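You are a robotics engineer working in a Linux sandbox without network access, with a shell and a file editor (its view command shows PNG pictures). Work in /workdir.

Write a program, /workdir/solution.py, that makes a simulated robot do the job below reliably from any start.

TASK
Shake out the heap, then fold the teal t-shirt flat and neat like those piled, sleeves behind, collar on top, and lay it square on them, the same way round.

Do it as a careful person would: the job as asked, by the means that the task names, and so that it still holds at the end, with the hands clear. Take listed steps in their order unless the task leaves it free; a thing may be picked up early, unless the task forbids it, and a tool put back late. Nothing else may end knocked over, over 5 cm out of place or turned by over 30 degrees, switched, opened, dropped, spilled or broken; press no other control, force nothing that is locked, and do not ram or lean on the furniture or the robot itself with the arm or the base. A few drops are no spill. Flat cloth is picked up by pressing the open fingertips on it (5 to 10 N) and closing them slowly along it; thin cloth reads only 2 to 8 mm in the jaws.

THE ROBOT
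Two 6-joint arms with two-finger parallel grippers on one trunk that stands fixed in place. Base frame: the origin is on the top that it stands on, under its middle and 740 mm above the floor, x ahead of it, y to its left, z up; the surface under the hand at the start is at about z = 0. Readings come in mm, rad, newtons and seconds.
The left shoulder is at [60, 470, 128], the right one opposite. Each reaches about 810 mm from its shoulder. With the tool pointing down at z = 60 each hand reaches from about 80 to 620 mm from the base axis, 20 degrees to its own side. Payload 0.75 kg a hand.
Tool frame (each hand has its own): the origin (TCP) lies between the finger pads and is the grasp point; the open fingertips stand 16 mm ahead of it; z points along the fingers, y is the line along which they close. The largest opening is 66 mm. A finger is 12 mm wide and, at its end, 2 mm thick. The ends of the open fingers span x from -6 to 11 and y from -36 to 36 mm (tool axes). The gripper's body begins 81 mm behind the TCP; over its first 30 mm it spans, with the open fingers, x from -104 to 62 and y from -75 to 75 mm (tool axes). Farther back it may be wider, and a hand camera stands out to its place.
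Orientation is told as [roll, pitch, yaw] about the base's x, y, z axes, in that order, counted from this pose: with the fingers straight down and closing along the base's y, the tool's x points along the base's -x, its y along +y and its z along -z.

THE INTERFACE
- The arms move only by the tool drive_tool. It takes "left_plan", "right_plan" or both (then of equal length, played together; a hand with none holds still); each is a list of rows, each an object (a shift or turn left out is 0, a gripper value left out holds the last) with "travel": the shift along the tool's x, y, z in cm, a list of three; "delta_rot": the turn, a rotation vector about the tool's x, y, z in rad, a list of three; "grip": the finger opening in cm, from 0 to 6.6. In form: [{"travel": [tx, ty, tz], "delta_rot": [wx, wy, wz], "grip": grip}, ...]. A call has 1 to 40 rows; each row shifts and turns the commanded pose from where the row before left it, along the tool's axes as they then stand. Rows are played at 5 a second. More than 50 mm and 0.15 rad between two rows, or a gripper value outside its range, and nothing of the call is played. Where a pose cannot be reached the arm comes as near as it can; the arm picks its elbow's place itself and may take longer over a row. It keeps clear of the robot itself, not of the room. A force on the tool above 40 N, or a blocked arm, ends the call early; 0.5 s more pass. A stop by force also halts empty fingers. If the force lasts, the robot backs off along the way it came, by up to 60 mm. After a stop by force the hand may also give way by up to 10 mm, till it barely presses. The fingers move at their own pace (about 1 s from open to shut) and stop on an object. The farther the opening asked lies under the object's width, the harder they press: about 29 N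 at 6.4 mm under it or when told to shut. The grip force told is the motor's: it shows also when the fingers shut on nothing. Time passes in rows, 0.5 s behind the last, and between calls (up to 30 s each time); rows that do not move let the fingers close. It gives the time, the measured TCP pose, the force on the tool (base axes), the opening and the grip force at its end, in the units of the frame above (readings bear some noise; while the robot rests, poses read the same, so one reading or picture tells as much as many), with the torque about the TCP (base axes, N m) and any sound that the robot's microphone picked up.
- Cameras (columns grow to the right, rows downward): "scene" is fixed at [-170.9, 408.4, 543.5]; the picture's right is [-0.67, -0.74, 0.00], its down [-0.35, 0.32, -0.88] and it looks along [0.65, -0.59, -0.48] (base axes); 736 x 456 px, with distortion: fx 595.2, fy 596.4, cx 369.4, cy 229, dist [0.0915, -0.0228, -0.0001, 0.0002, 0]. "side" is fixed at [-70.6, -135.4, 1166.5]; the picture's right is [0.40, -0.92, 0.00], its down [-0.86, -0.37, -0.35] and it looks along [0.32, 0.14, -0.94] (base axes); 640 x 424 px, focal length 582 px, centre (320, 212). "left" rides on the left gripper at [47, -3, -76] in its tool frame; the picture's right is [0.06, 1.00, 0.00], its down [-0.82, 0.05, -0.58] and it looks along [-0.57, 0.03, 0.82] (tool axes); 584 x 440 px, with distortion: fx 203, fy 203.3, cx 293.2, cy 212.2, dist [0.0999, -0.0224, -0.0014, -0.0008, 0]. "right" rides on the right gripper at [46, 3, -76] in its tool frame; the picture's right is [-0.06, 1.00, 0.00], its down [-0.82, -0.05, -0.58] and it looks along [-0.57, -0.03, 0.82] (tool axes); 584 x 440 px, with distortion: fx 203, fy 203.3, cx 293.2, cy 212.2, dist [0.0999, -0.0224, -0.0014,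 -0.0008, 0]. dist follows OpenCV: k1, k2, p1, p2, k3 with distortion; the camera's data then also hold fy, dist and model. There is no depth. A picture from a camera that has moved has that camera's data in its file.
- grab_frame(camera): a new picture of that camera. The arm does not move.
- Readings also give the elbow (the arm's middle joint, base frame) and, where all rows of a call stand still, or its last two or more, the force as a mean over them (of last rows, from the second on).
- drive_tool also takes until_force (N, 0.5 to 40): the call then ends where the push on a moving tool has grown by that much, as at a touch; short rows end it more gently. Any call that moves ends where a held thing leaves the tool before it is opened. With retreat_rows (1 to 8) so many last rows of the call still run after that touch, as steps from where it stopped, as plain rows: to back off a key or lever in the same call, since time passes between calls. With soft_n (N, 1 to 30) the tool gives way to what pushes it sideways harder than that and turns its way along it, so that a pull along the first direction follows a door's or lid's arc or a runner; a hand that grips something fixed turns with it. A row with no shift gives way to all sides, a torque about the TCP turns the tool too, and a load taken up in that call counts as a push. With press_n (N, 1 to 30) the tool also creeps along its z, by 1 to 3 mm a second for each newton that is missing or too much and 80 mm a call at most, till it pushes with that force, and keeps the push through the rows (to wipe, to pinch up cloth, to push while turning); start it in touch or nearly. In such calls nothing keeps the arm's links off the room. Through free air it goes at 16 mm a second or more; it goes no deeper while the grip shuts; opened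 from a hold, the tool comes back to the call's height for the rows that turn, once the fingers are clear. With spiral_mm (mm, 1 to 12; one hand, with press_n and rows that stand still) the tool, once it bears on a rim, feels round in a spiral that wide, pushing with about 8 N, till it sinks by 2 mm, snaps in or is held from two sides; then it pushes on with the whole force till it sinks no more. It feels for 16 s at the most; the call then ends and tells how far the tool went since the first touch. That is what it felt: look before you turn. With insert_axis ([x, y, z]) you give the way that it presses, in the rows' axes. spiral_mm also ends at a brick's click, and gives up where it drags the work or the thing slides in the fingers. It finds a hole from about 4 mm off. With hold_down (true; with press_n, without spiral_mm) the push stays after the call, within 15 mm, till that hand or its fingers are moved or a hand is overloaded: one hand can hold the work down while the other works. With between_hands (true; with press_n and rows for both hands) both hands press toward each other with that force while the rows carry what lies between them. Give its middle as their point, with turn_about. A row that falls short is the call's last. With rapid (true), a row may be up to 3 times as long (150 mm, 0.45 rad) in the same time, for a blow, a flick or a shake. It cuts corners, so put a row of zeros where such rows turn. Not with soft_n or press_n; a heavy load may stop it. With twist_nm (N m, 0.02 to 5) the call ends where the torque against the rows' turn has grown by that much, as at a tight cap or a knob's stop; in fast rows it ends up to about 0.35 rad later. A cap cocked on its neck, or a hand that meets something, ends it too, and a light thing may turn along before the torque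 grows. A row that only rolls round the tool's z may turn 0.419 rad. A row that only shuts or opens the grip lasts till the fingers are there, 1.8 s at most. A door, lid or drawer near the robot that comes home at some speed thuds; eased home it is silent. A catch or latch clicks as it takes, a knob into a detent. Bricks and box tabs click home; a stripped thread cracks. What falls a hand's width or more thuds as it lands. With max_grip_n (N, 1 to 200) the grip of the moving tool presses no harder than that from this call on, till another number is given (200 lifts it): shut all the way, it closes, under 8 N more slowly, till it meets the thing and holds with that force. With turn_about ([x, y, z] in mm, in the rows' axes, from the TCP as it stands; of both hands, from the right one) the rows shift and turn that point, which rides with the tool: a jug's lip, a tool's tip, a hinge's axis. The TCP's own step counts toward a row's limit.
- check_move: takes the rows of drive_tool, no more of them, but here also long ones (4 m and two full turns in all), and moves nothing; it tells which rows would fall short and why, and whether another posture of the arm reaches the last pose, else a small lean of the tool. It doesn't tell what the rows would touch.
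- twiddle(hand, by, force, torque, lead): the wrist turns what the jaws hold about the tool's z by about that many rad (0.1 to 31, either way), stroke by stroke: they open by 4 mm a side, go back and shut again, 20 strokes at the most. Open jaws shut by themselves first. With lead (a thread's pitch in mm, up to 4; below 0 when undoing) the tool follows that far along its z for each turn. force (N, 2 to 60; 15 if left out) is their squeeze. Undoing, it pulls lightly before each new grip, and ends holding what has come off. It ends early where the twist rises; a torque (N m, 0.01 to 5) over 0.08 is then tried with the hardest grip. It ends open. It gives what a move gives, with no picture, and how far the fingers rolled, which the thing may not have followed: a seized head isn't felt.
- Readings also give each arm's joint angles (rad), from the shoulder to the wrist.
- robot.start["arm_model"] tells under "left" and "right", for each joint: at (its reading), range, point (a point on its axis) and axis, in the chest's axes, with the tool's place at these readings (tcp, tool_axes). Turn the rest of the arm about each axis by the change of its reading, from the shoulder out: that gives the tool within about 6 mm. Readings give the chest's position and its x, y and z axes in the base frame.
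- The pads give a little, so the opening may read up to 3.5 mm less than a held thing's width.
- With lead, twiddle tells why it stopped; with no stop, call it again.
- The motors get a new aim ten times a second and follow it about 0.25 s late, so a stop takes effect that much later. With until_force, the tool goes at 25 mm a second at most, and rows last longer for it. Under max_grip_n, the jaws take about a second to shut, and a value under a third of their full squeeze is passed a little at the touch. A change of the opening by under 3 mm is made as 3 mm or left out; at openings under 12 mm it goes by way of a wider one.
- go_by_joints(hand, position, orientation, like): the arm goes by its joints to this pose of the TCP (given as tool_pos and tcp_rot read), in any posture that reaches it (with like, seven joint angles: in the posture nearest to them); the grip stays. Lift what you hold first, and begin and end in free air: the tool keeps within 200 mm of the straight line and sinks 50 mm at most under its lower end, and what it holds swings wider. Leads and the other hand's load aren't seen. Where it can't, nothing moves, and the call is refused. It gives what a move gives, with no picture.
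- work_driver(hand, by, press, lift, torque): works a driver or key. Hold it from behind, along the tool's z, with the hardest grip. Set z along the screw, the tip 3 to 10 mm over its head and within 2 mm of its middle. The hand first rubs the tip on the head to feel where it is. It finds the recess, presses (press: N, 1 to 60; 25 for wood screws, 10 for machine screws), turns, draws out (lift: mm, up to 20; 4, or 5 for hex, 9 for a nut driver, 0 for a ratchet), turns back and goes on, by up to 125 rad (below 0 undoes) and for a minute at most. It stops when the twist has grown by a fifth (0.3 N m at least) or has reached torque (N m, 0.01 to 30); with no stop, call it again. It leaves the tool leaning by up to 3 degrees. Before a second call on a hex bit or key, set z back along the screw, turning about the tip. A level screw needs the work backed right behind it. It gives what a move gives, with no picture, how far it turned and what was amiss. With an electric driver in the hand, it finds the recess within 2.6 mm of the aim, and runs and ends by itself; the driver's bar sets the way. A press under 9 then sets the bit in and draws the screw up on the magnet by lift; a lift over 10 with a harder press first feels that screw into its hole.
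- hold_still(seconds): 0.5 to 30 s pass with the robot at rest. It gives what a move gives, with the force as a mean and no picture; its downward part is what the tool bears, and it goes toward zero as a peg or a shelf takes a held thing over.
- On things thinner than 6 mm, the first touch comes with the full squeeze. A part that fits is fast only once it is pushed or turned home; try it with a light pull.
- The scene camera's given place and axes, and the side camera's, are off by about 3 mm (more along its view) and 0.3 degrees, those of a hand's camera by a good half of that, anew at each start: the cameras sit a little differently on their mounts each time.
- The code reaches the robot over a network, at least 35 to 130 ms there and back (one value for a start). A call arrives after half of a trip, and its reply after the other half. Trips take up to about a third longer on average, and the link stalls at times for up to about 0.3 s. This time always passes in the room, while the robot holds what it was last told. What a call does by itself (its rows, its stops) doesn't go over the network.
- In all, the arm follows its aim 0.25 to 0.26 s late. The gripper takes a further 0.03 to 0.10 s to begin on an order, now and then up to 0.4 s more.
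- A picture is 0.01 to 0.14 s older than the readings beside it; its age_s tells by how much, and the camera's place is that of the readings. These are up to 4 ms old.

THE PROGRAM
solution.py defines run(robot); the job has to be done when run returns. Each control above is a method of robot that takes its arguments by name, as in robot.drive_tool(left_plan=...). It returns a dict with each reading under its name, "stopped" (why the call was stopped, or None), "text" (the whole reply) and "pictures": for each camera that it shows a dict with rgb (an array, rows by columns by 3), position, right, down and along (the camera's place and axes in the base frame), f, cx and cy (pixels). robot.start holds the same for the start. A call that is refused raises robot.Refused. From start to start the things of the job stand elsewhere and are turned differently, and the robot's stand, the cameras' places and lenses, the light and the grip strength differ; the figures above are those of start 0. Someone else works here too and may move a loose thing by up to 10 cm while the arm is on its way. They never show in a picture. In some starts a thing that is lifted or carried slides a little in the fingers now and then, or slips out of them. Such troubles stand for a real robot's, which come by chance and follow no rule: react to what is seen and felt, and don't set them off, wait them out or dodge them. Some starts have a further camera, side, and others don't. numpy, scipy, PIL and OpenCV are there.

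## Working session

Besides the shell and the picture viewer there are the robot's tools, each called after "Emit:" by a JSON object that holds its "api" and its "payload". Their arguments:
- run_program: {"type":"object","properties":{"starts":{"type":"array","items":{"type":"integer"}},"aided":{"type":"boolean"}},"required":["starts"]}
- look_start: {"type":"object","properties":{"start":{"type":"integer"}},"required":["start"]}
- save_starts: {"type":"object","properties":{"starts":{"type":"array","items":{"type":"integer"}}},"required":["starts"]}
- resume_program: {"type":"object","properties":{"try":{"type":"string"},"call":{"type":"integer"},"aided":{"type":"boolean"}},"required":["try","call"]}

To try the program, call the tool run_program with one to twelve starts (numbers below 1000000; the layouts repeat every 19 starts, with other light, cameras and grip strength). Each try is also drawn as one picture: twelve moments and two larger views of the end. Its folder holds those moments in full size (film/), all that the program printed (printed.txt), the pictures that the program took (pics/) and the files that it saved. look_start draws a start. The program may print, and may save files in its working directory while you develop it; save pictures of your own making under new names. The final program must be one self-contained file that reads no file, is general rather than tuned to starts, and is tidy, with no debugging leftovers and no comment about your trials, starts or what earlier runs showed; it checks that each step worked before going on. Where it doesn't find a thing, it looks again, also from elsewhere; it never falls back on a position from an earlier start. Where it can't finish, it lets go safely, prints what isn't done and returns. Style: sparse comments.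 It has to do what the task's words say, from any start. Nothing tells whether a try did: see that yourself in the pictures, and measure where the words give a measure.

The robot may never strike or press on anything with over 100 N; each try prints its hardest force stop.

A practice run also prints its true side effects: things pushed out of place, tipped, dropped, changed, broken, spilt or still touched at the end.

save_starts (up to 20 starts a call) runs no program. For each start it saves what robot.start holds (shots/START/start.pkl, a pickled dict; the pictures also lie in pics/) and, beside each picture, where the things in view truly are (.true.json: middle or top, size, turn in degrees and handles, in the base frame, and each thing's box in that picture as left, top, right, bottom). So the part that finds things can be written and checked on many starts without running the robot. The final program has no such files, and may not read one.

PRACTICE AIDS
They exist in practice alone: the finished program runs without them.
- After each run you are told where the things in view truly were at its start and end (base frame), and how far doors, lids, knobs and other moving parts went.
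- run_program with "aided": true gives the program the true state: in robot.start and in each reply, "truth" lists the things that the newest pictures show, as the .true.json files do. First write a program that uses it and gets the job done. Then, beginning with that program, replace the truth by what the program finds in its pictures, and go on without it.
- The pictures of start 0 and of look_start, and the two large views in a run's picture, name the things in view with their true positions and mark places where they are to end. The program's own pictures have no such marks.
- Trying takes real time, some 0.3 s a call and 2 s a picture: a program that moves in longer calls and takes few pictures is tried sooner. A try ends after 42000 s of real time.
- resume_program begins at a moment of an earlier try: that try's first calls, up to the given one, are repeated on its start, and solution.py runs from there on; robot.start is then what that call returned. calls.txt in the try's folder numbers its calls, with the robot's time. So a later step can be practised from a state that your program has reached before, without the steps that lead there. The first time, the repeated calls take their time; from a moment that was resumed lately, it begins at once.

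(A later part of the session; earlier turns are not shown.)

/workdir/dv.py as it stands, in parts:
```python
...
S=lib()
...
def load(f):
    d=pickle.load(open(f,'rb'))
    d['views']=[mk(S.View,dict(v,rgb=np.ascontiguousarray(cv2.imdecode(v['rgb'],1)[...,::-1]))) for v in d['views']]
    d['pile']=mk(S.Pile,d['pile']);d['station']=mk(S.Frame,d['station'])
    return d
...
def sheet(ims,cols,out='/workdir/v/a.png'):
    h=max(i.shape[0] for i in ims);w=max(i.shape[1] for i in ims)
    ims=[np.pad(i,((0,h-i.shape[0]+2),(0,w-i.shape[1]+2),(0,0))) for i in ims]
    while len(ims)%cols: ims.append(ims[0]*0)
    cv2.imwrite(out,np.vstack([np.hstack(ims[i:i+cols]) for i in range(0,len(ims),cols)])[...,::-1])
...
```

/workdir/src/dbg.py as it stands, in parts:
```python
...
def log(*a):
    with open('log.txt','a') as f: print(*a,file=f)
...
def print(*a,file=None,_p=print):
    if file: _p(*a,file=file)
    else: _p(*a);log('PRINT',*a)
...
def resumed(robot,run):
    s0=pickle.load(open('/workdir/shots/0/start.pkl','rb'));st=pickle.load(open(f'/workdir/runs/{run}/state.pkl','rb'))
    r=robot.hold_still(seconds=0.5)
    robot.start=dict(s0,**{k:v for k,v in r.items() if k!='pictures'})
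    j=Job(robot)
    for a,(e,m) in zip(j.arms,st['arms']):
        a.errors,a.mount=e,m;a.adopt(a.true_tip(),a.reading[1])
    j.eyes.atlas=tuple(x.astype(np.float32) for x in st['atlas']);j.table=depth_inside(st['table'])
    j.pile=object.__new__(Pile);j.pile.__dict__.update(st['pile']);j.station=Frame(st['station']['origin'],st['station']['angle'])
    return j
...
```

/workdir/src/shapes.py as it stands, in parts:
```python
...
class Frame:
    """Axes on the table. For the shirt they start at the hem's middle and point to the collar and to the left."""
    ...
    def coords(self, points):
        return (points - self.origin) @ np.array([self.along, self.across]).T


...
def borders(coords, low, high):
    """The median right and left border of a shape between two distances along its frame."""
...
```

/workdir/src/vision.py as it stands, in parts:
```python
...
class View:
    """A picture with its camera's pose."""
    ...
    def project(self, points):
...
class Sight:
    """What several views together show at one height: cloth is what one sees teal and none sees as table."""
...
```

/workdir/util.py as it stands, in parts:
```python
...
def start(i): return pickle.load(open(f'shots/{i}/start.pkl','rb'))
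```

View /workdir/v/b.png

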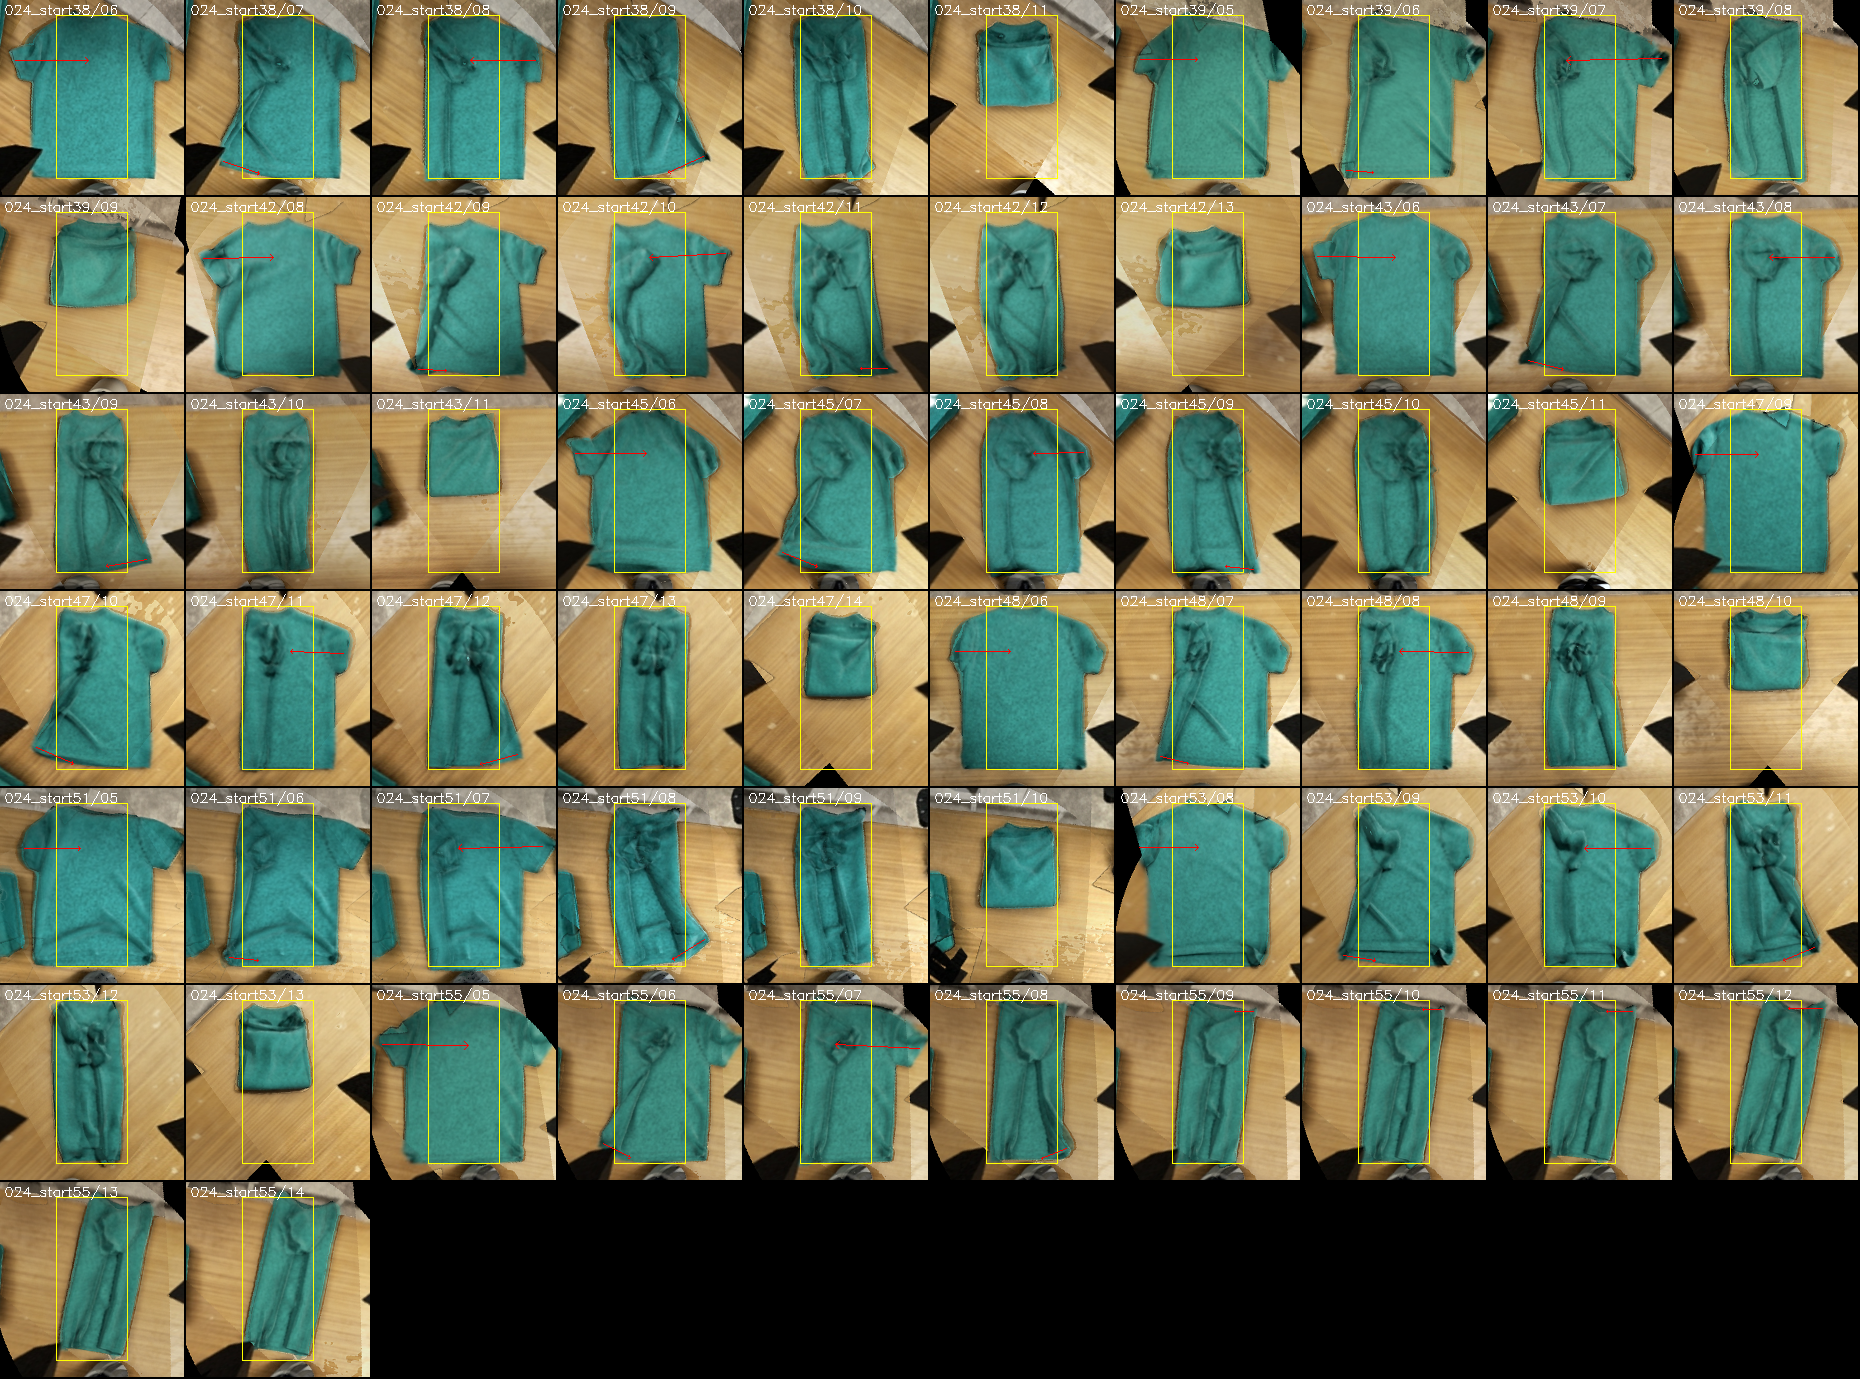

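View /workdir/v/a.png

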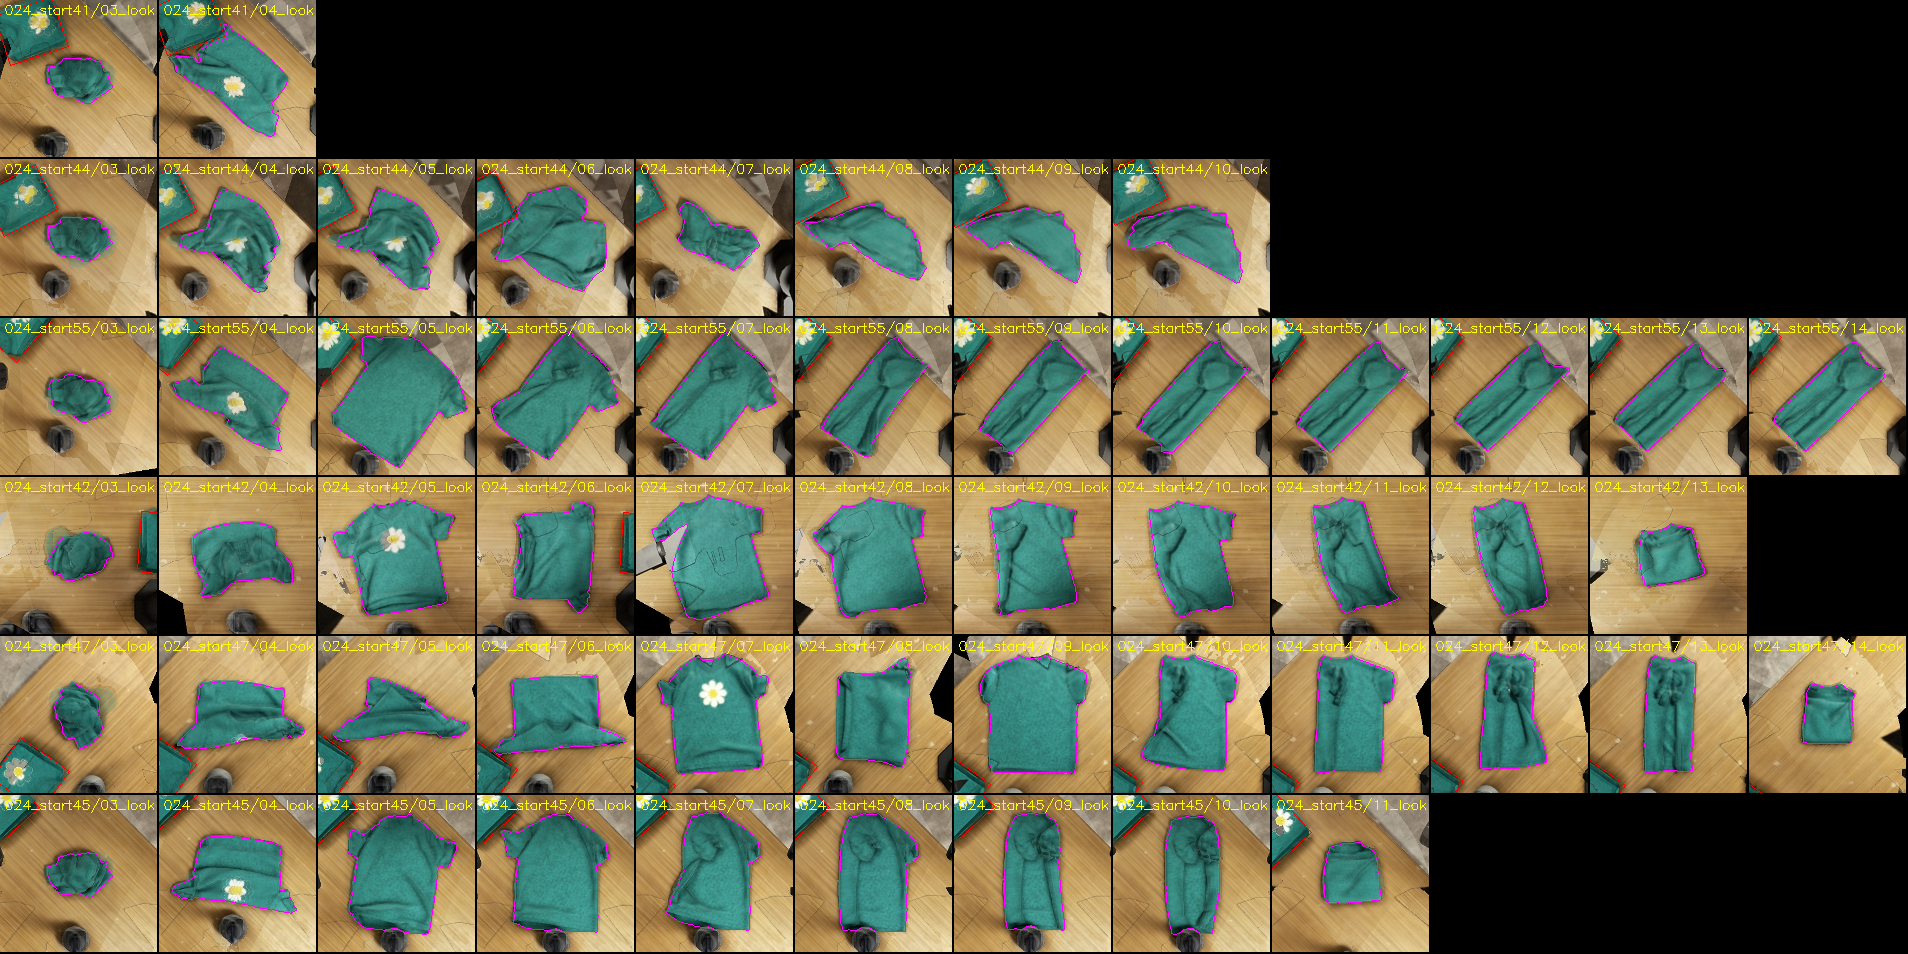

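View /workdir/runs/024_start47/film.png

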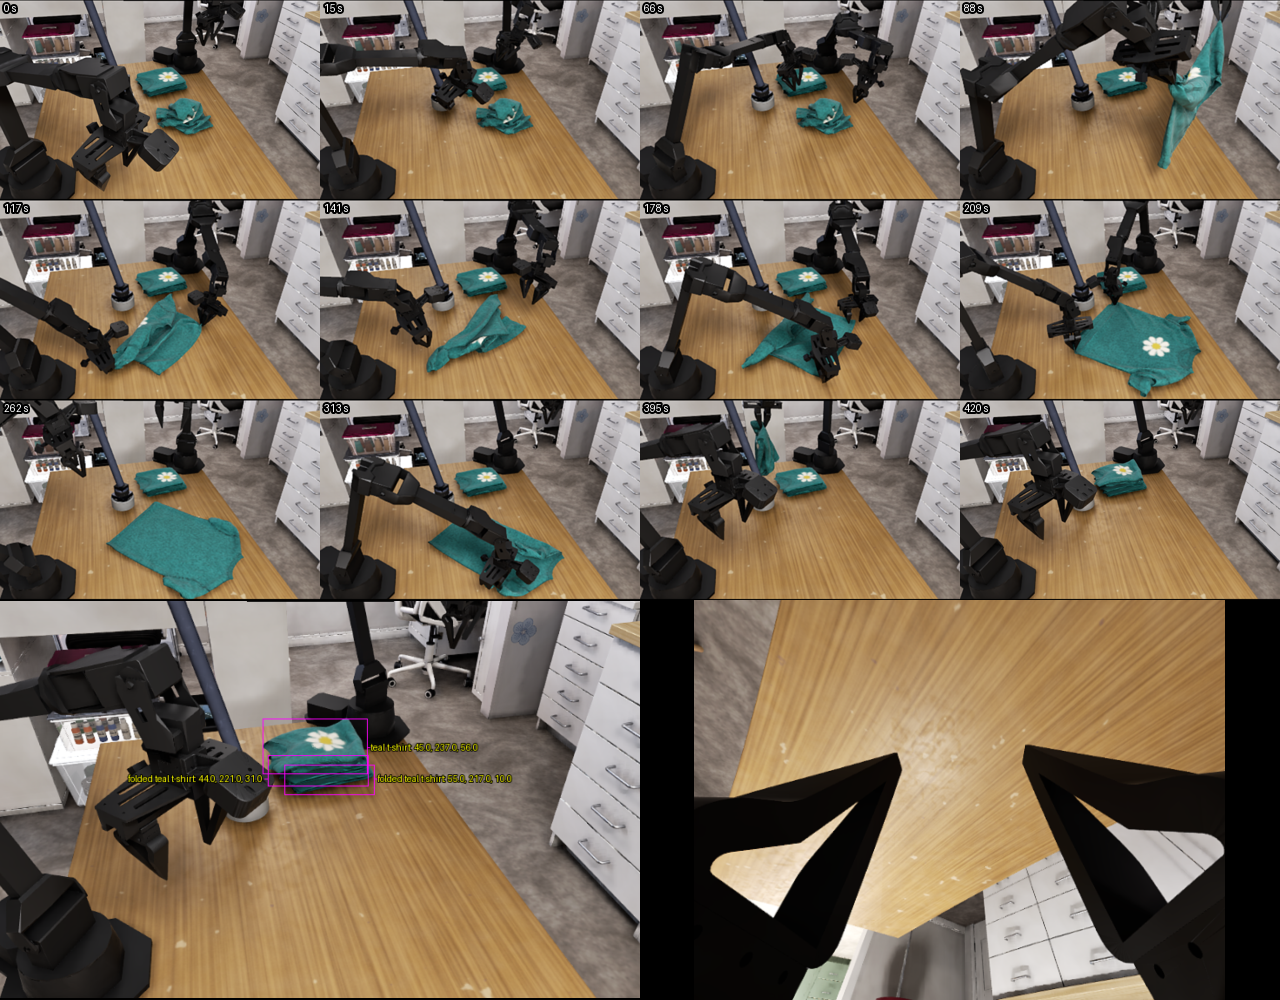

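```bash
cd /workdir && cat > wp.py <<'EOF'
"""width profiles of strips and packets"""
from dv import *
import re
from multiprocessing import Pool
np.set_printoptions(precision=0,suppress=True,linewidth=200)
def nums(t): return [float(x) for x in re.findall(r'-?\d+\.?\d*',t)]
def one(r):
    last=None;out=r[5:].ljust(13);acts=[]
    for l in open(r+'/log.txt'):
        if l.startswith('  dump') and ' look ' in l: last=int(l.split()[1])
        if l.startswith('> fold_sides'): n=nums(l.split('Frame')[1]);f0=S.Frame(n[:2],np.radians(n[2]));acts=[]
        if l.startswith('> fold_over'): n=np.array(nums(l.split('[[')[1]));acts.append(f0.coords(n[:2]).round().astype(int).tolist())
        if l.startswith(('> fold_half','< fold_half')):
            n=nums(l.split('Frame')[1]);fr=S.Frame(n[:2],np.radians(n[2]));d=load(f'{r}/{last:02d}_look.pkl');c=fr.coords(S.Sight(d['views'],d['height'],d['pile']).points)
            ss=(25,90,150,210,270,330,380) if l[0]=='>' else (20,70,120,170)
            try: b=np.array([S.borders(c,s-9,s+9) for s in ss])
            except S.Setback: continue
            out+=f" L{b[:,1]} R{-b[:,0]} W{b[:,1]-b[:,0]}" if l[0]=='>' else f" | W{b[:,1]-b[:,0]} len {np.ptp(c[:,0]):.0f}"
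    return out+f' {acts}' if 'W' in out else None
for o in Pool(2).map(one,[f for a in sys.argv[1:] for f in sorted(glob.glob('runs/'+a+'*'))]):
    if o: print(o)
EOF
python wp.py 021 024; sed -n 60,100p runs/024_start41/log.txt | cut -c1-230; sed -n 40,80p runs/024_start44/log.txt | cut -c1-230
```

```text
021_start0    L[67. 79. 89. 91. 91. 92. 93.] R[84. 78. 89. 91. 92. 92. 92.] W[151. 157. 177. 182. 183. 184. 185.] [[315, 192], [51, 140], [315, -191], [33, -138]]
021_start1    L[92. 99. 97. 96. 96. 93. 87.] R[97. 98. 95. 93. 90. 94. 96.] W[189. 197. 193. 189. 186. 187. 183.] | W[199. 199. 201. 194.] len 259 [[315, 204], [43, 145], [315, -229]]
021_start10   L[80. 89. 94. 95. 92. 89. 86.] R[86. 89. 90. 89. 88. 89. 86.] W[166. 178. 184. 184. 180. 178. 172.] | W[186. 186. 180. 168.] len 213 [[315, 203], [12, 113], [315, -203], [43, -124]]
021_start12   L[79. 86. 92. 93. 93. 92. 89.] R[87. 85. 88. 91. 92. 91. 91.] W[166. 171. 180. 184. 185. 184. 180.] [[315, 191], [45, 141], [315, -203], [39, -133]]
021_start13   L[81. 86. 91. 94. 93. 89. 83.] R[95. 82. 84. 87. 86. 89. 97.] W[176. 169. 175. 181. 180. 177. 179.] | W[186. 182. 179. 177.] len 276 [[315, 215], [42, 143], [315, -208], [77, -149]]
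021_start15   L[77. 92. 96. 95. 95. 94. 90.] R[99. 90. 94. 95. 93. 96. 84.] W[176. 182. 190. 190. 188. 190. 174.] | W[200. 196. 188. 184.] len 218 [[315, 227], [19, 116], [315, -202], [29, -138]]
021_start16   L[ 71.  82.  93.  97.  99. 101.  97.] R[ 83.  79.  91.  95.  97. 102. 104.] W[155. 161. 184. 192. 196. 203. 201.] [[315, 198], [24, 128], [315, -207], [43, -140]]
021_start2    L[75. 85. 92. 95. 95. 96. 95.] R[ 89.  82.  87.  93.  94.  95. 103.] W[164. 167. 179. 188. 189. 191. 199.] [[315, 199], [39, 143], [315, -167], [56, -161]]
021_start5    L[70. 80. 83. 84. 79. 80. 77.] R[75. 79. 84. 83. 80. 79. 73.] W[145. 159. 167. 166. 159. 159. 150.] | W[176. 172. 168. 154.] len 217 [[315, 200], [73, 130], [315, -213], [22, -118]]
021_start7    L[ 78.  87.  91.  96.  99. 100.  98.] R[ 91.  86.  90.  94.  95. 102.  99.] W[169. 173. 182. 190. 194. 202. 197.] [[315, 196], [48, 138], [315, -199], [42, -142]]
024_start38   L[84. 91. 96. 99. 95. 93. 93.] R[102.  88.  93.  93.  93.  94.  91.] W[187. 179. 190. 192. 188. 186. 184.] | W[197. 194. 195. 188.] len 229 [[312, 203], [44, 145], [312, -191], [57, -143]]
024_start39   L[ 95.  96.  99. 106. 104.  99.  87.] R[99. 97. 96. 95. 96. 99. 99.] W[194. 193. 195. 201. 199. 198. 186.] | W[209. 211. 212. 202.] len 235 [[317, 180], [21, 127], [319, -217]]
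024_start42   L[ 82.  96. 105. 111. 107. 101.  94.] R[ 91.  96. 101. 103. 101. 101. 100.] W[173. 192. 206. 214. 208. 202. 194.] | W[228. 223. 219. 202.] len 215 [[312, 197], [15, 122], [325, -203], [19, -138]]
024_start43   L[71. 83. 87. 86. 84. 88. 84.] R[86. 80. 82. 86. 88. 88. 80.] W[156. 162. 168. 172. 172. 176. 164.] | W[188. 186. 186. 172.] len 216 [[316, 205], [40, 138], [315, -184], [35, -146]]
024_start45   L[81. 91. 96. 98. 99. 97. 86.] R[ 80.  91. 100. 102.  99.  97.  88.] W[160. 182. 196. 200. 198. 194. 174.] | W[210. 208. 198. 184.] len 228 [[316, 198], [53, 143], [318, -164], [8, -122]]
024_start47   L[85. 90. 90. 91. 90. 89. 87.] R[92. 87. 88. 87. 87. 88. 86.] W[176. 176. 179. 178. 176. 176. 172.] | W[181. 181. 176. 174.] len 223 [[312, 188], [58, 147], [309, -176], [39, -142]]
024_start48   L[ 94.  99. 100.  97.  88.  85.  83.] R[108.  97.  88.  77.  82.  85.  85.] W[202. 196. 188. 174. 170. 170. 168.] | W[184. 187. 202. 202.] len 217 [[313, 178], [34, 126], [311, -198]]
024_start51   L[82. 91. 98. 99. 96. 90. 78.] R[89. 91. 91. 92. 90. 91. 96.] W[171. 182. 189. 191. 185. 181. 174.] | W[201. 194. 184. 178.] len 228 [[315, 179], [24, 129], [319, -208], [70, -145]]
024_start53   L[77. 87. 90. 92. 92. 90. 86.] R[81. 86. 92. 94. 90. 90. 88.] W[158. 172. 182. 186. 182. 180. 174.] | W[190. 184. 178. 174.] len 227 [[316, 183], [29, 135], [313, -189], [49, -129]]
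< plan_grasps [{left:{yaw:-1.49, lean:[0. 0.], grip:45.00}}, 303.61]
< plan_grasps [{left:{yaw:-1.22, lean:[0. 0.], grip:45.00}}, 299.78]
< plan_grasps [{left:{yaw:-1.22, lean:[0. 0.], grip:45.00}}, 291.97]
< plan_grasps [{left:{yaw:-1.22, lean:[0. 0.], grip:45.00}}, 281.97]
< plan_grasps [{left:{yaw:-1.22, lean:[0. 0.], grip:45.00}}, 270.97]
< plan_grasps [{left:{yaw:-1.75, lean:[0.1 0.5], grip:45.00}}, 88.89]
< plan_grasps [{right:{yaw:0.08, lean:[0. 0.], grip:45.00}}, 5.12]
> pinch call 62 [{left:G([374.  -87.4],-175,sp -0.1), right:G([ 213.1 -274.8],95,sp -0.1)}]
< plan_grasps [{left:{yaw:-1.75, lean:[0.1 0.5], grip:45.00}, right:{yaw:0.08, lean:[0. 0.], grip:45.00}}, 94.02]
  reg 88(7,3.7) 85(8,3.8)
  go 63 t96 real 588  | l [374. -87. 135.] e [ 3.  1. -4.] F [-9. 18. -3.] o 45.1 | r [ 213. -275.  135.] e [1. 0. 1.] F [1. 1. 4.] o 44.5
  reg - -
  go 67 t98 real 592  | l [374. -87.  40.] e [ 6.  1. -0.] F [ 1. -2.  4.] o 45.1 | r [ 213. -275.   40.] e [3. 1. 4.] F [1. 1. 4.] o 44.5
  go 68 t100 real 600  | l [374. -87.   2.] e [ 3. -2.  8.] F [-6. 14.  9.] o 44.8 | r [ 213. -275.    3.] e [2. 0. 2.] F [1. 0. 6.] o 44.5
  go 69 t100 real 612  | r [ 213. -275.    2.] e [2. 0. 2.] F [ 1. -0.  4.] o 44.5
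  go 70 t101 real 623  | l [374. -87.  -2.] e [ 3. -2. 12.] F [-8. 15. 11.] o 44.8 | r [ 213. -275.    1.] e [2. 0. 3.] F [1. 1. 5.] o 44.5
  go 71 t102 real 634  | r [ 213. -275.   -1.] e [2. 1. 3.] F [1. 1. 7.] o 44.5
  go 72 t102 real 646  | r [ 213. -275.   -2.] e [2. 1. 4.] F [-2. -1. 10.] o 44.5
  go 73 t104 real 683  | l [374. -87.  -9.] e [-5. -7. 11.] F [ 0. -5. 13.] o 0.0 | r [ 213. -275.   -2.] e [2. 3. 4.] F [-3. -1.  8.] o 2.2
  go 74 t106 real 701  | l [374. -87.  60.] e [ -3.   3. -26.] F [ 1. -4. -6.] o 45.4
  go 75 t106 real 712  | l [368. -84.  40.] e [-1. -0. -7.] F [ 3. -8.  2.] o 45.4
  go 76 t108 real 731  | l [368. -84.   1.] e [-1. -3.  8.] F [-8. 16.  8.] o 45.1
  go 77 t108 real 743  | l [368. -84.  -5.] e [ 0. -5. 14.] F [-1. -0. 12.] o 45.1
  go 78 t110 real 771  | l [368. -84. -12.] e [-3. -6. 14.] F [ 2. -9. 13.] o 2.0
  go 79 t113 real 812  | l [325. -82. 485.] e [ -1. -11. -18.] F [ 2. -4. -1.] o 2.0 | r [ 156. -255.  485.] e [-4. -3.  0.] F [  1.  -4. -13.] o 2.2
  go 80 t114 real 819  | l [325. -82. 485.] e [ -1. -11. -18.] F [ 1. -3. -0.] o 2.0 | r [ 156. -255.  485.] e [-4. -3.  0.] F [  1.  -4. -13.] o 2.2
  go 81 t116 real 837  | l [325. -82. 485.] e [ -0. -12. -20.] F [ 2. -4. -4.] o 2.0 | r [ 156. -255.  485.] e [-6.  1. -1.] F [ -1.  -4. -13.] o 2.2
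  TEXT 82 25 rows right hand out of reach, approached as far as the arm can: row 24 (row 24: the arm would meet the robot's body; short by 18.0 mm and 0.0 rad)
  TEXT 83 1 rows right hand out of reach, approached as far as the arm can: row 1 (row 1: the arm would meet the robot's body; short by 35.0 mm and 0.017 rad)
  go 83 t122 real 901  | l [182.  58.  16.] e [0. 0. 0.] F [  5. -10.  -4.] o 2.0 | r [  34. -136.   33.] e [0. 0. 0.] F [ 4. -8.  2.] o 2.2
  go 83 t122 real 901  | l [182.  58.  16.] e [0. 0. 0.] F [  5. -10.  -4.] o 2.0 | r [  34. -136.   33.] e [0. 0. 0.] F [ 4. -8.  2.] o 2.2
  SETBACK lay_flat out of reach, approached as far as the arm can: row 1 (row 1: the arm would meet the robot's body
PRINT out of reach, approached as far as the arm can: row 1 (row 1: the arm would meet the robot's body
> recover call 83 []
  TEXT 84 4 rows right hand out of reach, approached as far as the arm can: row 1 (row 1: the arm would meet the robot's body; short by 1.0 mm and 0.052 rad)
  TEXT 85 3 rows right hand out of reach, approached as far as the arm can: row 1 (row 1: the arm would meet the robot's body; short by 32.0 mm and 0.017 rad)
  go 85 t124 real 920  | l [181.  60.  54.] e [0. 0. 0.] F [ 1. -2. -7.] o 40.0 | r [  34. -136.   34.] e [0. 0. 0.] F [ 2. -4. -2.] o 40.3
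  go 85 t124 real 920  | l [181.  60.  54.] e [0. 0. 0.] F [ 1. -2. -7.] o 40.0 | r [  34. -136.   34.] e [0. 0. 0.] F [ 2. -4. -2.] o 40.3
  SETBACK recover out of reach, approached as far as the arm can: row 1 (row 1: the arm would meet the robot's body
Traceback (most recent call last):
  File "solution.py", line 1483, in run
  go 47 t74 real 319  | l [280.   1. 440.] e [ -5. -11. -19.] F [ 0. -1. -3.] o 2.1 | r [ 211. -240.  440.] e [-2.  3. -6.] F [ -4.  -4. -12.] o 2.2
> observe call 53 []
  go 54 t87 real 467  | l [161. 135. 360.] e [ -4.  -3. -10.] F [ 1.  0. -7.] o 66.0 | r [ 117. -276.  360.] e [-2.  2. -5.] F [ -1.  -3. -10.] o 66.0
< observe Sight(73276,white 4480)
  dump 4 look calls 57
> spread call 57 []
< plan_grasps [{left:{yaw:-2.49, lean:[0.2 0.1], grip:45.00}, right:{yaw:0.65, lean:[0.2 0.2], grip:45.00}}, 30.99]
> pinch call 57 [{left:G([256.1 -21.8],127,sp 0.4), right:G([ -10.2 -224.4],127,sp 0.4)}]
< plan_grasps [{left:{yaw:-2.49, lean:[0.2 0.1], grip:45.00}, right:{yaw:0.65, lean:[0.2 0.2], grip:45.00}}, 30.99]
  reg 96(9,3.5) 138(4,2.7)
  go 58 t92 real 473  | l [256. -22. 135.] e [ 0.  4. -8.] F [-6. 20. -5.] o 45.0 | r [ -10. -224.  135.] e [ 5. -3. -1.] F [-1.  2.  5.] o 45.0
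  reg 17(12,3.5) 23(4,4.2)
  go 62 t94 real 477  | l [256. -22.  40.] e [ 2.  2. -3.] F [ 1. -2.  5.] o 45.0 | r [ -10. -224.   40.] e [ 3. -2. -1.] F [-1.  2.  5.] o 45.0
  go 63 t95 real 485  | l [256. -22.  -3.] e [2. 3. 1.] F [ 2. -7. 10.] o 45.5 | r [ -10. -224.    5.] e [ 1.  2. -0.] F [-2.  1.  7.] o 45.0
  go 64 t95 real 495  | r [ -10. -224.    4.] e [1. 2. 0.] F [-1.  1. 13.] o 45.3
  go 65 t98 real 531  | l [256. -22.  -3.] e [-0.  3.  1.] F [-1. -4. 13.] o 0.0 | r [ -10. -224.    4.] e [2. 3. 1.] F [ 1. -2. 15.] o 1.8
  go 66 t99 real 545  | l [256. -22.  60.] e [ -2.   5. -22.] F [-0. -2. -5.] o 45.0
  go 67 t100 real 554  | l [254. -28.  40.] e [ 2.  5. -5.] F [-5. 16.  1.] o 45.0
  go 68 t101 real 571  | l [254. -28.  -4.] e [-0. -3.  1.] F [ 0. -5. 10.] o 45.5
  go 69 t102 real 581  | l [254. -28.  -7.] e [ 0. -3.  4.] F [  1. -10.  14.] o 45.8
  go 70 t104 real 619  | l [254. -28.  -7.] e [-3. -2.  4.] F [-2.  2. 15.] o 0.0
  go 71 t105 real 634  | l [254. -28.  60.] e [ -2.   0. -21.] F [ 1. -2. -6.] o 45.3
  go 72 t106 real 644  | l [252. -35.  40.] e [-0.  0. -5.] F [-4. 19. -0.] o 45.3
  go 73 t107 real 665  | l [252. -35.  -4.] e [ 1. -5.  2.] F [  2. -10.  11.] o 44.7
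  go 74 t108 real 676  | l [252. -35.  -7.] e [ 1. -5.  5.] F [  4. -12.  13.] o 44.7
  go 75 t108 real 687  | l [252. -35. -10.] e [ 1. -6.  8.] F [ 2. -9. 14.] o 44.6
  go 76 t111 real 722  | l [252. -35. -10.] e [ 5. -7.  9.] F [ 2. -5. 12.] o 0.0
  SETBACK pinch a hand has no cloth
PRINT a hand has no cloth
> recover call 76 []
  go 77 t114 real 755  | l [252. -35. 140.] e [ -3.  -3. -20.] F [-0. -1. -5.] o 40.0 | r [ -10. -224.  140.] e [  1.  -2. -10.] F [ 1.  1. -8.] o 39.8
> observe call 77 []
  go 78 t116 real 758  | l [199.  67. 360.] e [ -5. -11. -14.] F [ 1. -3. -4.] o 66.0 | r [ 129. -293.  360.] e [-5.  3. -4.] F [ -1.  -4. -10.] o 65.8
< observe Sight(74436,white 4280)
  dump 5 look calls 81
```

```bash
cd /workdir && sed -n 135,200p runs/024_start55/log.txt | cut -c1-200; sed -n 130,150p runs/024_start45/log.txt | cut -c1-200; grep -n "shirt_frame\|^pile" runs/024_start45/log.txt runs/024_start41/log.txt runs/024_start55/log.txt| cut -c1-260; ls runs/024_start*/p*side* | cut -d/ -f2 | uniq
```

```text
  go 115 t196 real 1269  | l [197.  73. 360.] e [-3.  7. -6.] F [-2. 10. -8.] o 66.0 | r [ 153. -298.  360.] e [-2.  1. -4.] F [ 1.  1. -6.] o 66.0
< observe Sight(76868,white 0)
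  dump 8 look calls 118
> fold_over call 118 [[  33.  -114.7], [ 49.8 -45.4], 26.61, 13]
> pinch call 118 [{right:G([  33.  -114.7],76,sp 0.1)}]
< plan_grasps [{right:{yaw:2.90, lean:[0. 0.], grip:45.00}}, 7.70]
  reg 125(2,1.6) 73(8,3.8)
  go 119 t201 real 1275  | l [290. 410. 300.] e [ 5. -4. -1.] F [ 6. -3.  5.] o 66.0 | r [  33. -115.  135.] e [ 2. -6. -2.] F [  1. -10.  -2.] o 45.0
  reg 54(13,4.9)
  go 122 t203 real 1278  | r [  33. -115.   40.] e [ 2. -2.  3.] F [0. 1. 4.] o 45.0
  go 123 t204 real 1286  | r [  33. -115.    1.] e [1. 1. 2.] F [1. 2. 6.] o 45.0
  go 124 t205 real 1297  | r [  33. -115.   -1.] e [0. 2. 3.] F [ 1. -1. 10.] o 44.7
  go 125 t207 real 1334  | r [  33. -115.   -1.] e [0. 2. 3.] F [ 2. -2. 10.] o 3.0
  go 126 t210 real 1367  | r [ 50. -45.  17.] e [-3. -4. -2.] F [ -1. -10.   1.] o 3.0
  go 127 t213 real 1403  | r [ 64. -25. 127.] e [ -4.  -2. -12.] F [ 1.  1. -8.] o 27.9
> observe call 127 [[ 245.5 -124.5], 5.00]
  go 128 t217 real 1446  | l [198.  71. 360.] e [ 1. -2. -3.] F [ -3.  10. -11.] o 66.0 | r [ 151. -301.  360.] e [-6.  1. -6.] F [-1.  1. -7.] o 66.0
< observe Sight(73240,white 0)
  dump 9 look calls 131
> fold_over call 131 [[ 334.4 -323.5], [ 362.6 -282.3], 20.00, 13]
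> pinch call 131 [{right:G([ 334.4 -323.5],56,sp -0.1)}]
< plan_grasps [{right:{yaw:-0.60, lean:[0. 0.], grip:45.00}}, 6.74]
  reg 130(2,1.1) 78(10,5.2)
  go 132 t221 real 1500  | l [290. 410. 300.] e [ 5. -2. -1.] F [ 6. -1.  5.] o 66.0 | r [ 334. -324.  135.] e [-2.  1. -2.] F [-8. -4. -2.] o 45.0
  reg -
  go 135 t223 real 1520  | r [ 334. -324.   40.] e [5. 3. 4.] F [ 1. -0.  5.] o 45.0
  go 136 t224 real 1533  | r [ 334. -324.    2.] e [-0. -0.  4.] F [2. 1. 5.] o 45.0
  go 137 t225 real 1541  | r [ 334. -324.    1.] e [-0. -0.  4.] F [0. 1. 6.] o 44.7
  go 138 t226 real 1550  | r [ 334. -324.   -1.] e [1. 0. 6.] F [ 1.  0. 11.] o 44.7
  go 139 t228 real 1585  | r [ 334. -324.   -1.] e [2. 1. 6.] F [ 0. -0.  9.] o 2.1
  go 140 t230 real 1606  | r [ 363. -282.   17.] e [-4. -4.  0.] F [-8. -7.  2.] o 2.1
  go 141 t234 real 1640  | r [ 377. -262.  127.] e [ -5.  -4. -11.] F [ 0.  1. -5.] o 27.9
> observe call 141 [[ 245.2 -124.9], 5.00]
  go 142 t237 real 1643  | l [198.  70. 360.] e [ 1. -0. -5.] F [-4. 10. -9.] o 66.0 | r [ 151. -301.  360.] e [-3. -2. -4.] F [ 2.  0. -5.] o 66.0
< observe Sight(74324,white 0)
  dump 10 look calls 145
> fold_over call 145 [[ 335.8 -331.6], [ 364.  -290.4], 20.00, 13]
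> pinch call 145 [{right:G([ 335.8 -331.6],56,sp -0.1)}]
< plan_grasps [{right:{yaw:-0.60, lean:[0. 0.], grip:45.00}}, 6.60]
  reg 134(3,2.0) 79(9,3.5)
  go 146 t242 real 1648  | l [290. 410. 300.] e [ 3. -1.  0.] F [ 7. -3.  5.] o 66.0 | r [ 336. -332.  135.] e [-4. -1. -1.] F [-8. -4. -2.] o 45.0
  reg -
  go 149 t244 real 1651  | r [ 336. -332.   40.] e [2. 1. 6.] F [0. 1. 4.] o 45.0
  go 150 t245 real 1655  | r [ 336. -332.    2.] e [-0. -0.  4.] F [2. 1. 5.] o 45.0
  go 151 t246 real 1664  | r [ 336. -332.    1.] e [0. 0. 4.] F [2. 0. 6.] o 45.0
  go 152 t246 real 1677  | r [ 336. -332.   -1.] e [ 1. -0.  3.] F [ 1. -1.  6.] o 45.0
  go 153 t247 real 1689  | r [ 336. -332.   -3.] e [ 2. -0.  4.] F [ 2. -1.  6.] o 45.0
  go 154 t248 real 1702  | r [ 336. -332.   -5.] e [ 2. -1.  4.] F [3. 1. 7.] o 45.0
  go 155 t249 real 1713  | r [ 336. -332.   -6.] e [ 2. -1.  4.] F [2. 0. 6.] o 45.0
  go 156 t250 real 1726  | r [ 336. -332.   -8.] e [ 2. -1.  5.] F [ 4. -1.  7.] o 45.0
  go 157 t250 real 1739  | r [ 336. -332.  -10.] e [ 3. -2.  5.] F [ 2. -1.  8.] o 45.0
  go 158 t251 real 1750  | r [ 336. -332.  -11.] e [ 3. -2.  5.] F [ 3. -0.  8.] o 45.0
  go 159 t254 real 1781  | r [ 336. -332.  -11.] e [ 1. -1.  3.] F [ 1. -1.  4.] o 2.4
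  go 160 t256 real 1803  | r [ 364. -290.   17.] e [-3. -3. -0.] F [-10.  -7.   1.] o 2.4
  go 161 t263 real 1886  | r [ 378. -270.  127.] e [ -3.  -2. -13.] F [ 1.  1. -6.] o 28.2
> observe call 161 [[ 245.2 -124.9], 5.00]
  go 162 t267 real 1896  | l [198.  70. 360.] e [ 1.  0. -5.] F [ -3.  11. -10.] o 66.0 | r [ 151. -301.  360.] e [-3. -2. -5.] F [ 1. -0. -6.] o 66.0
< observe Sight(72380,white 0)
  dump 11 look calls 165
> fold_over call 165 [[ 322.3 -339.3], [ 362.2 -280.6], 28.41, 13]
> pinch call 165 [{right:G([ 322.3 -339.3],56,sp -0.1)}]
< plan_grasps [{right:{yaw:-0.60, lean:[0. 0.], grip:45.00}}, 6.64]
  reg 129(2,1.8) 85(10,4.5)
  go 166 t272 real 1901  | l [290. 410. 300.] e [ 1. -2.  0.] F [ 7. -2.  5.] o 66.0 | r [ 322. -339.  135.] e [-1.  2. -0.] F [-1. -1.  2.] o 45.0
  reg -
  go 169 t273 real 1904  | r [ 322. -339.   40.] e [1. 1. 2.] F [1. 0. 3.] o 45.0
< observe Sight(109372,white 0)
  dump 7 look calls 113
> fold_over call 113 [[107.4 148.7], [62.2 57.5], 37.68, 13]
> pinch call 113 [{left:G([107.4 148.7],-116,sp 0.1)}]
< plan_grasps [{left:{yaw:-0.46, lean:[0. 0.], grip:45.00}}, 6.21]
  reg 98(1,1.4) 98(1,0.6)
  go 114 t196 real 1625  | l [107. 149. 135.] e [ 2. -1.  4.] F [ 0. -1.  5.] o 45.1 | r [ 290. -410.  300.] e [2. 2. 1.] F [1. 0. 4.] o 65.8
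  reg 13(3,1.0)
  go 117 t198 real 1638  | l [107. 149.  40.] e [ 1. -2.  6.] F [-0. -0.  5.] o 45.1
  go 118 t199 real 1647  | l [107. 149.   2.] e [ 1. -2.  4.] F [1. 0. 4.] o 45.1
  go 119 t200 real 1652  | l [107. 149.   0.] e [ 1. -2.  4.] F [ 0. -1.  5.] o 45.1
  go 120 t201 real 1660  | l [107. 149.  -2.] e [ 1. -2.  4.] F [ 0. -2.  6.] o 45.1
  go 121 t202 real 1667  | l [107. 149.  -4.] e [ 1. -2.  6.] F [1. 2. 8.] o 44.8
  go 122 t203 real 1677  | l [107. 149.  -5.] e [ 1. -3.  7.] F [ 1. -1. 11.] o 44.8
  go 123 t205 real 1708  | l [107. 149.  -5.] e [-0. -5.  7.] F [-1. -3. 10.] o 2.4
  go 124 t208 real 1733  | l [62. 57. 17.] e [2. 4. 1.] F [-1. 14.  0.] o 2.4
  TEXT 125 5 rows stopped in row 2 (left hand): the arm was blocked (hand on the robot's body); the commanded pose is now the measured one
  go 125 t210 real 1756 stopped in row 2 (left hand): the arm was blocked (hand on the robot's body); the commande | l [67. 62. 18.] e [0. 0. 0.] F [-1.  4. -1.] o 28.3
  go 126 t211 real 1771  | l [ 67.  62. 150.] e [  2.   1. -10.] F [ 0. -2. -6.] o 28.3
> observe call 126 [[264.2  -4.9], 5.00]
  go 127 t214 real 1796  | l [185. 179. 360.] e [ 3.  4. -7.] F [ 1. -1. -4.] o 66.1 | r [ 184. -188.  360.] e [-1. -3. -3.] F [-2. -7. -9.] o 65.8
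runs/024_start45/log.txt:21:pile Pile([486.9 281.1],-47.9,223x188x35,fl [515.9 250.4]) station Frame([60.4  4.2],-8.1) (array([ 0.6, -0. , -0.2, -2. ,  0.3, -0.8]), array([ 2.9,  4.2, -0.4])) (array([ 0. , -0.3,  0.5,  0.1, -0.4,  0.2]), array([2.1, 2.5, 0.7])
runs/024_start45/log.txt:107:< shirt_frame Frame([44.7  9.1],-3.8)
runs/024_start41/log.txt:21:pile Pile([420.1  85.6],-71.6,224x192x37,fl [433.8  45.9]) station Frame([ 82.5 -14.9],-44.2) (array([ 0.1,  0.2, -0.6, -0.4,  0.5, -1.9]), array([-2.3,  1.2, -0.5])) (array([ 0.2,  0. ,  0.7, -0.4, -2.9,  2.5]), array([-7.3, -0.1, 
runs/024_start55/log.txt:21:pile Pile([427.4 161.6],-39.5,221x186x36,fl [461.  136.2]) station Frame([67.1 -7.5],-34.2) (array([-0.4,  0.1, -0.1,  1.9, -0.2,  0.5]), array([ 0.9, -7.2, -0.6])) (array([-0.5,  0.2, -1.1,  1.2, -0.6,  0.2]), array([-6.9, -6. ,  0
runs/024_start55/log.txt:82:< shirt_frame Frame([68.2  5. ],-34.3)
024_start38
024_start39
024_start42
024_start43
024_start45
024_start47
024_start48
024_start51
024_start53
```

```bash
cd /workdir && cat > /tmp/m.py <<'EOF'
import sys;sys.path.insert(0,'/workdir')
from dv import *
ims=[]
for k in (1,5,9,10,15,0,13,4):
    st=pickle.load(open(f'/workdir/shots/{k}/start.pkl','rb'));v=S.View(st['pictures']['scene']);im=np.ascontiguousarray(v.rgb)
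    for x,c in ((0,(255,0,0)),(-.2,(255,255,0)),(-.4,(0,255,0))):
        p=v.project(np.array([[x*max(z-40,0),0,z] for z in range(0,601,50)],float));p=p[p[:,0]>-90].astype(np.int32)
        cv2.polylines(im,[p],False,c,1)
        for q in p: cv2.circle(im,tuple(map(int,q)),2,c,-1)
    im=cv2.resize(im,None,fx=.64,fy=.64,interpolation=cv2.INTER_AREA);cv2.putText(im,f'{k} {v.position.round()}',(4,14),0,.45,(255,255,0),1);ims.append(im)
sheet(ims,4)
EOF
python /tmp/m.py
```

```text
(no output)
```

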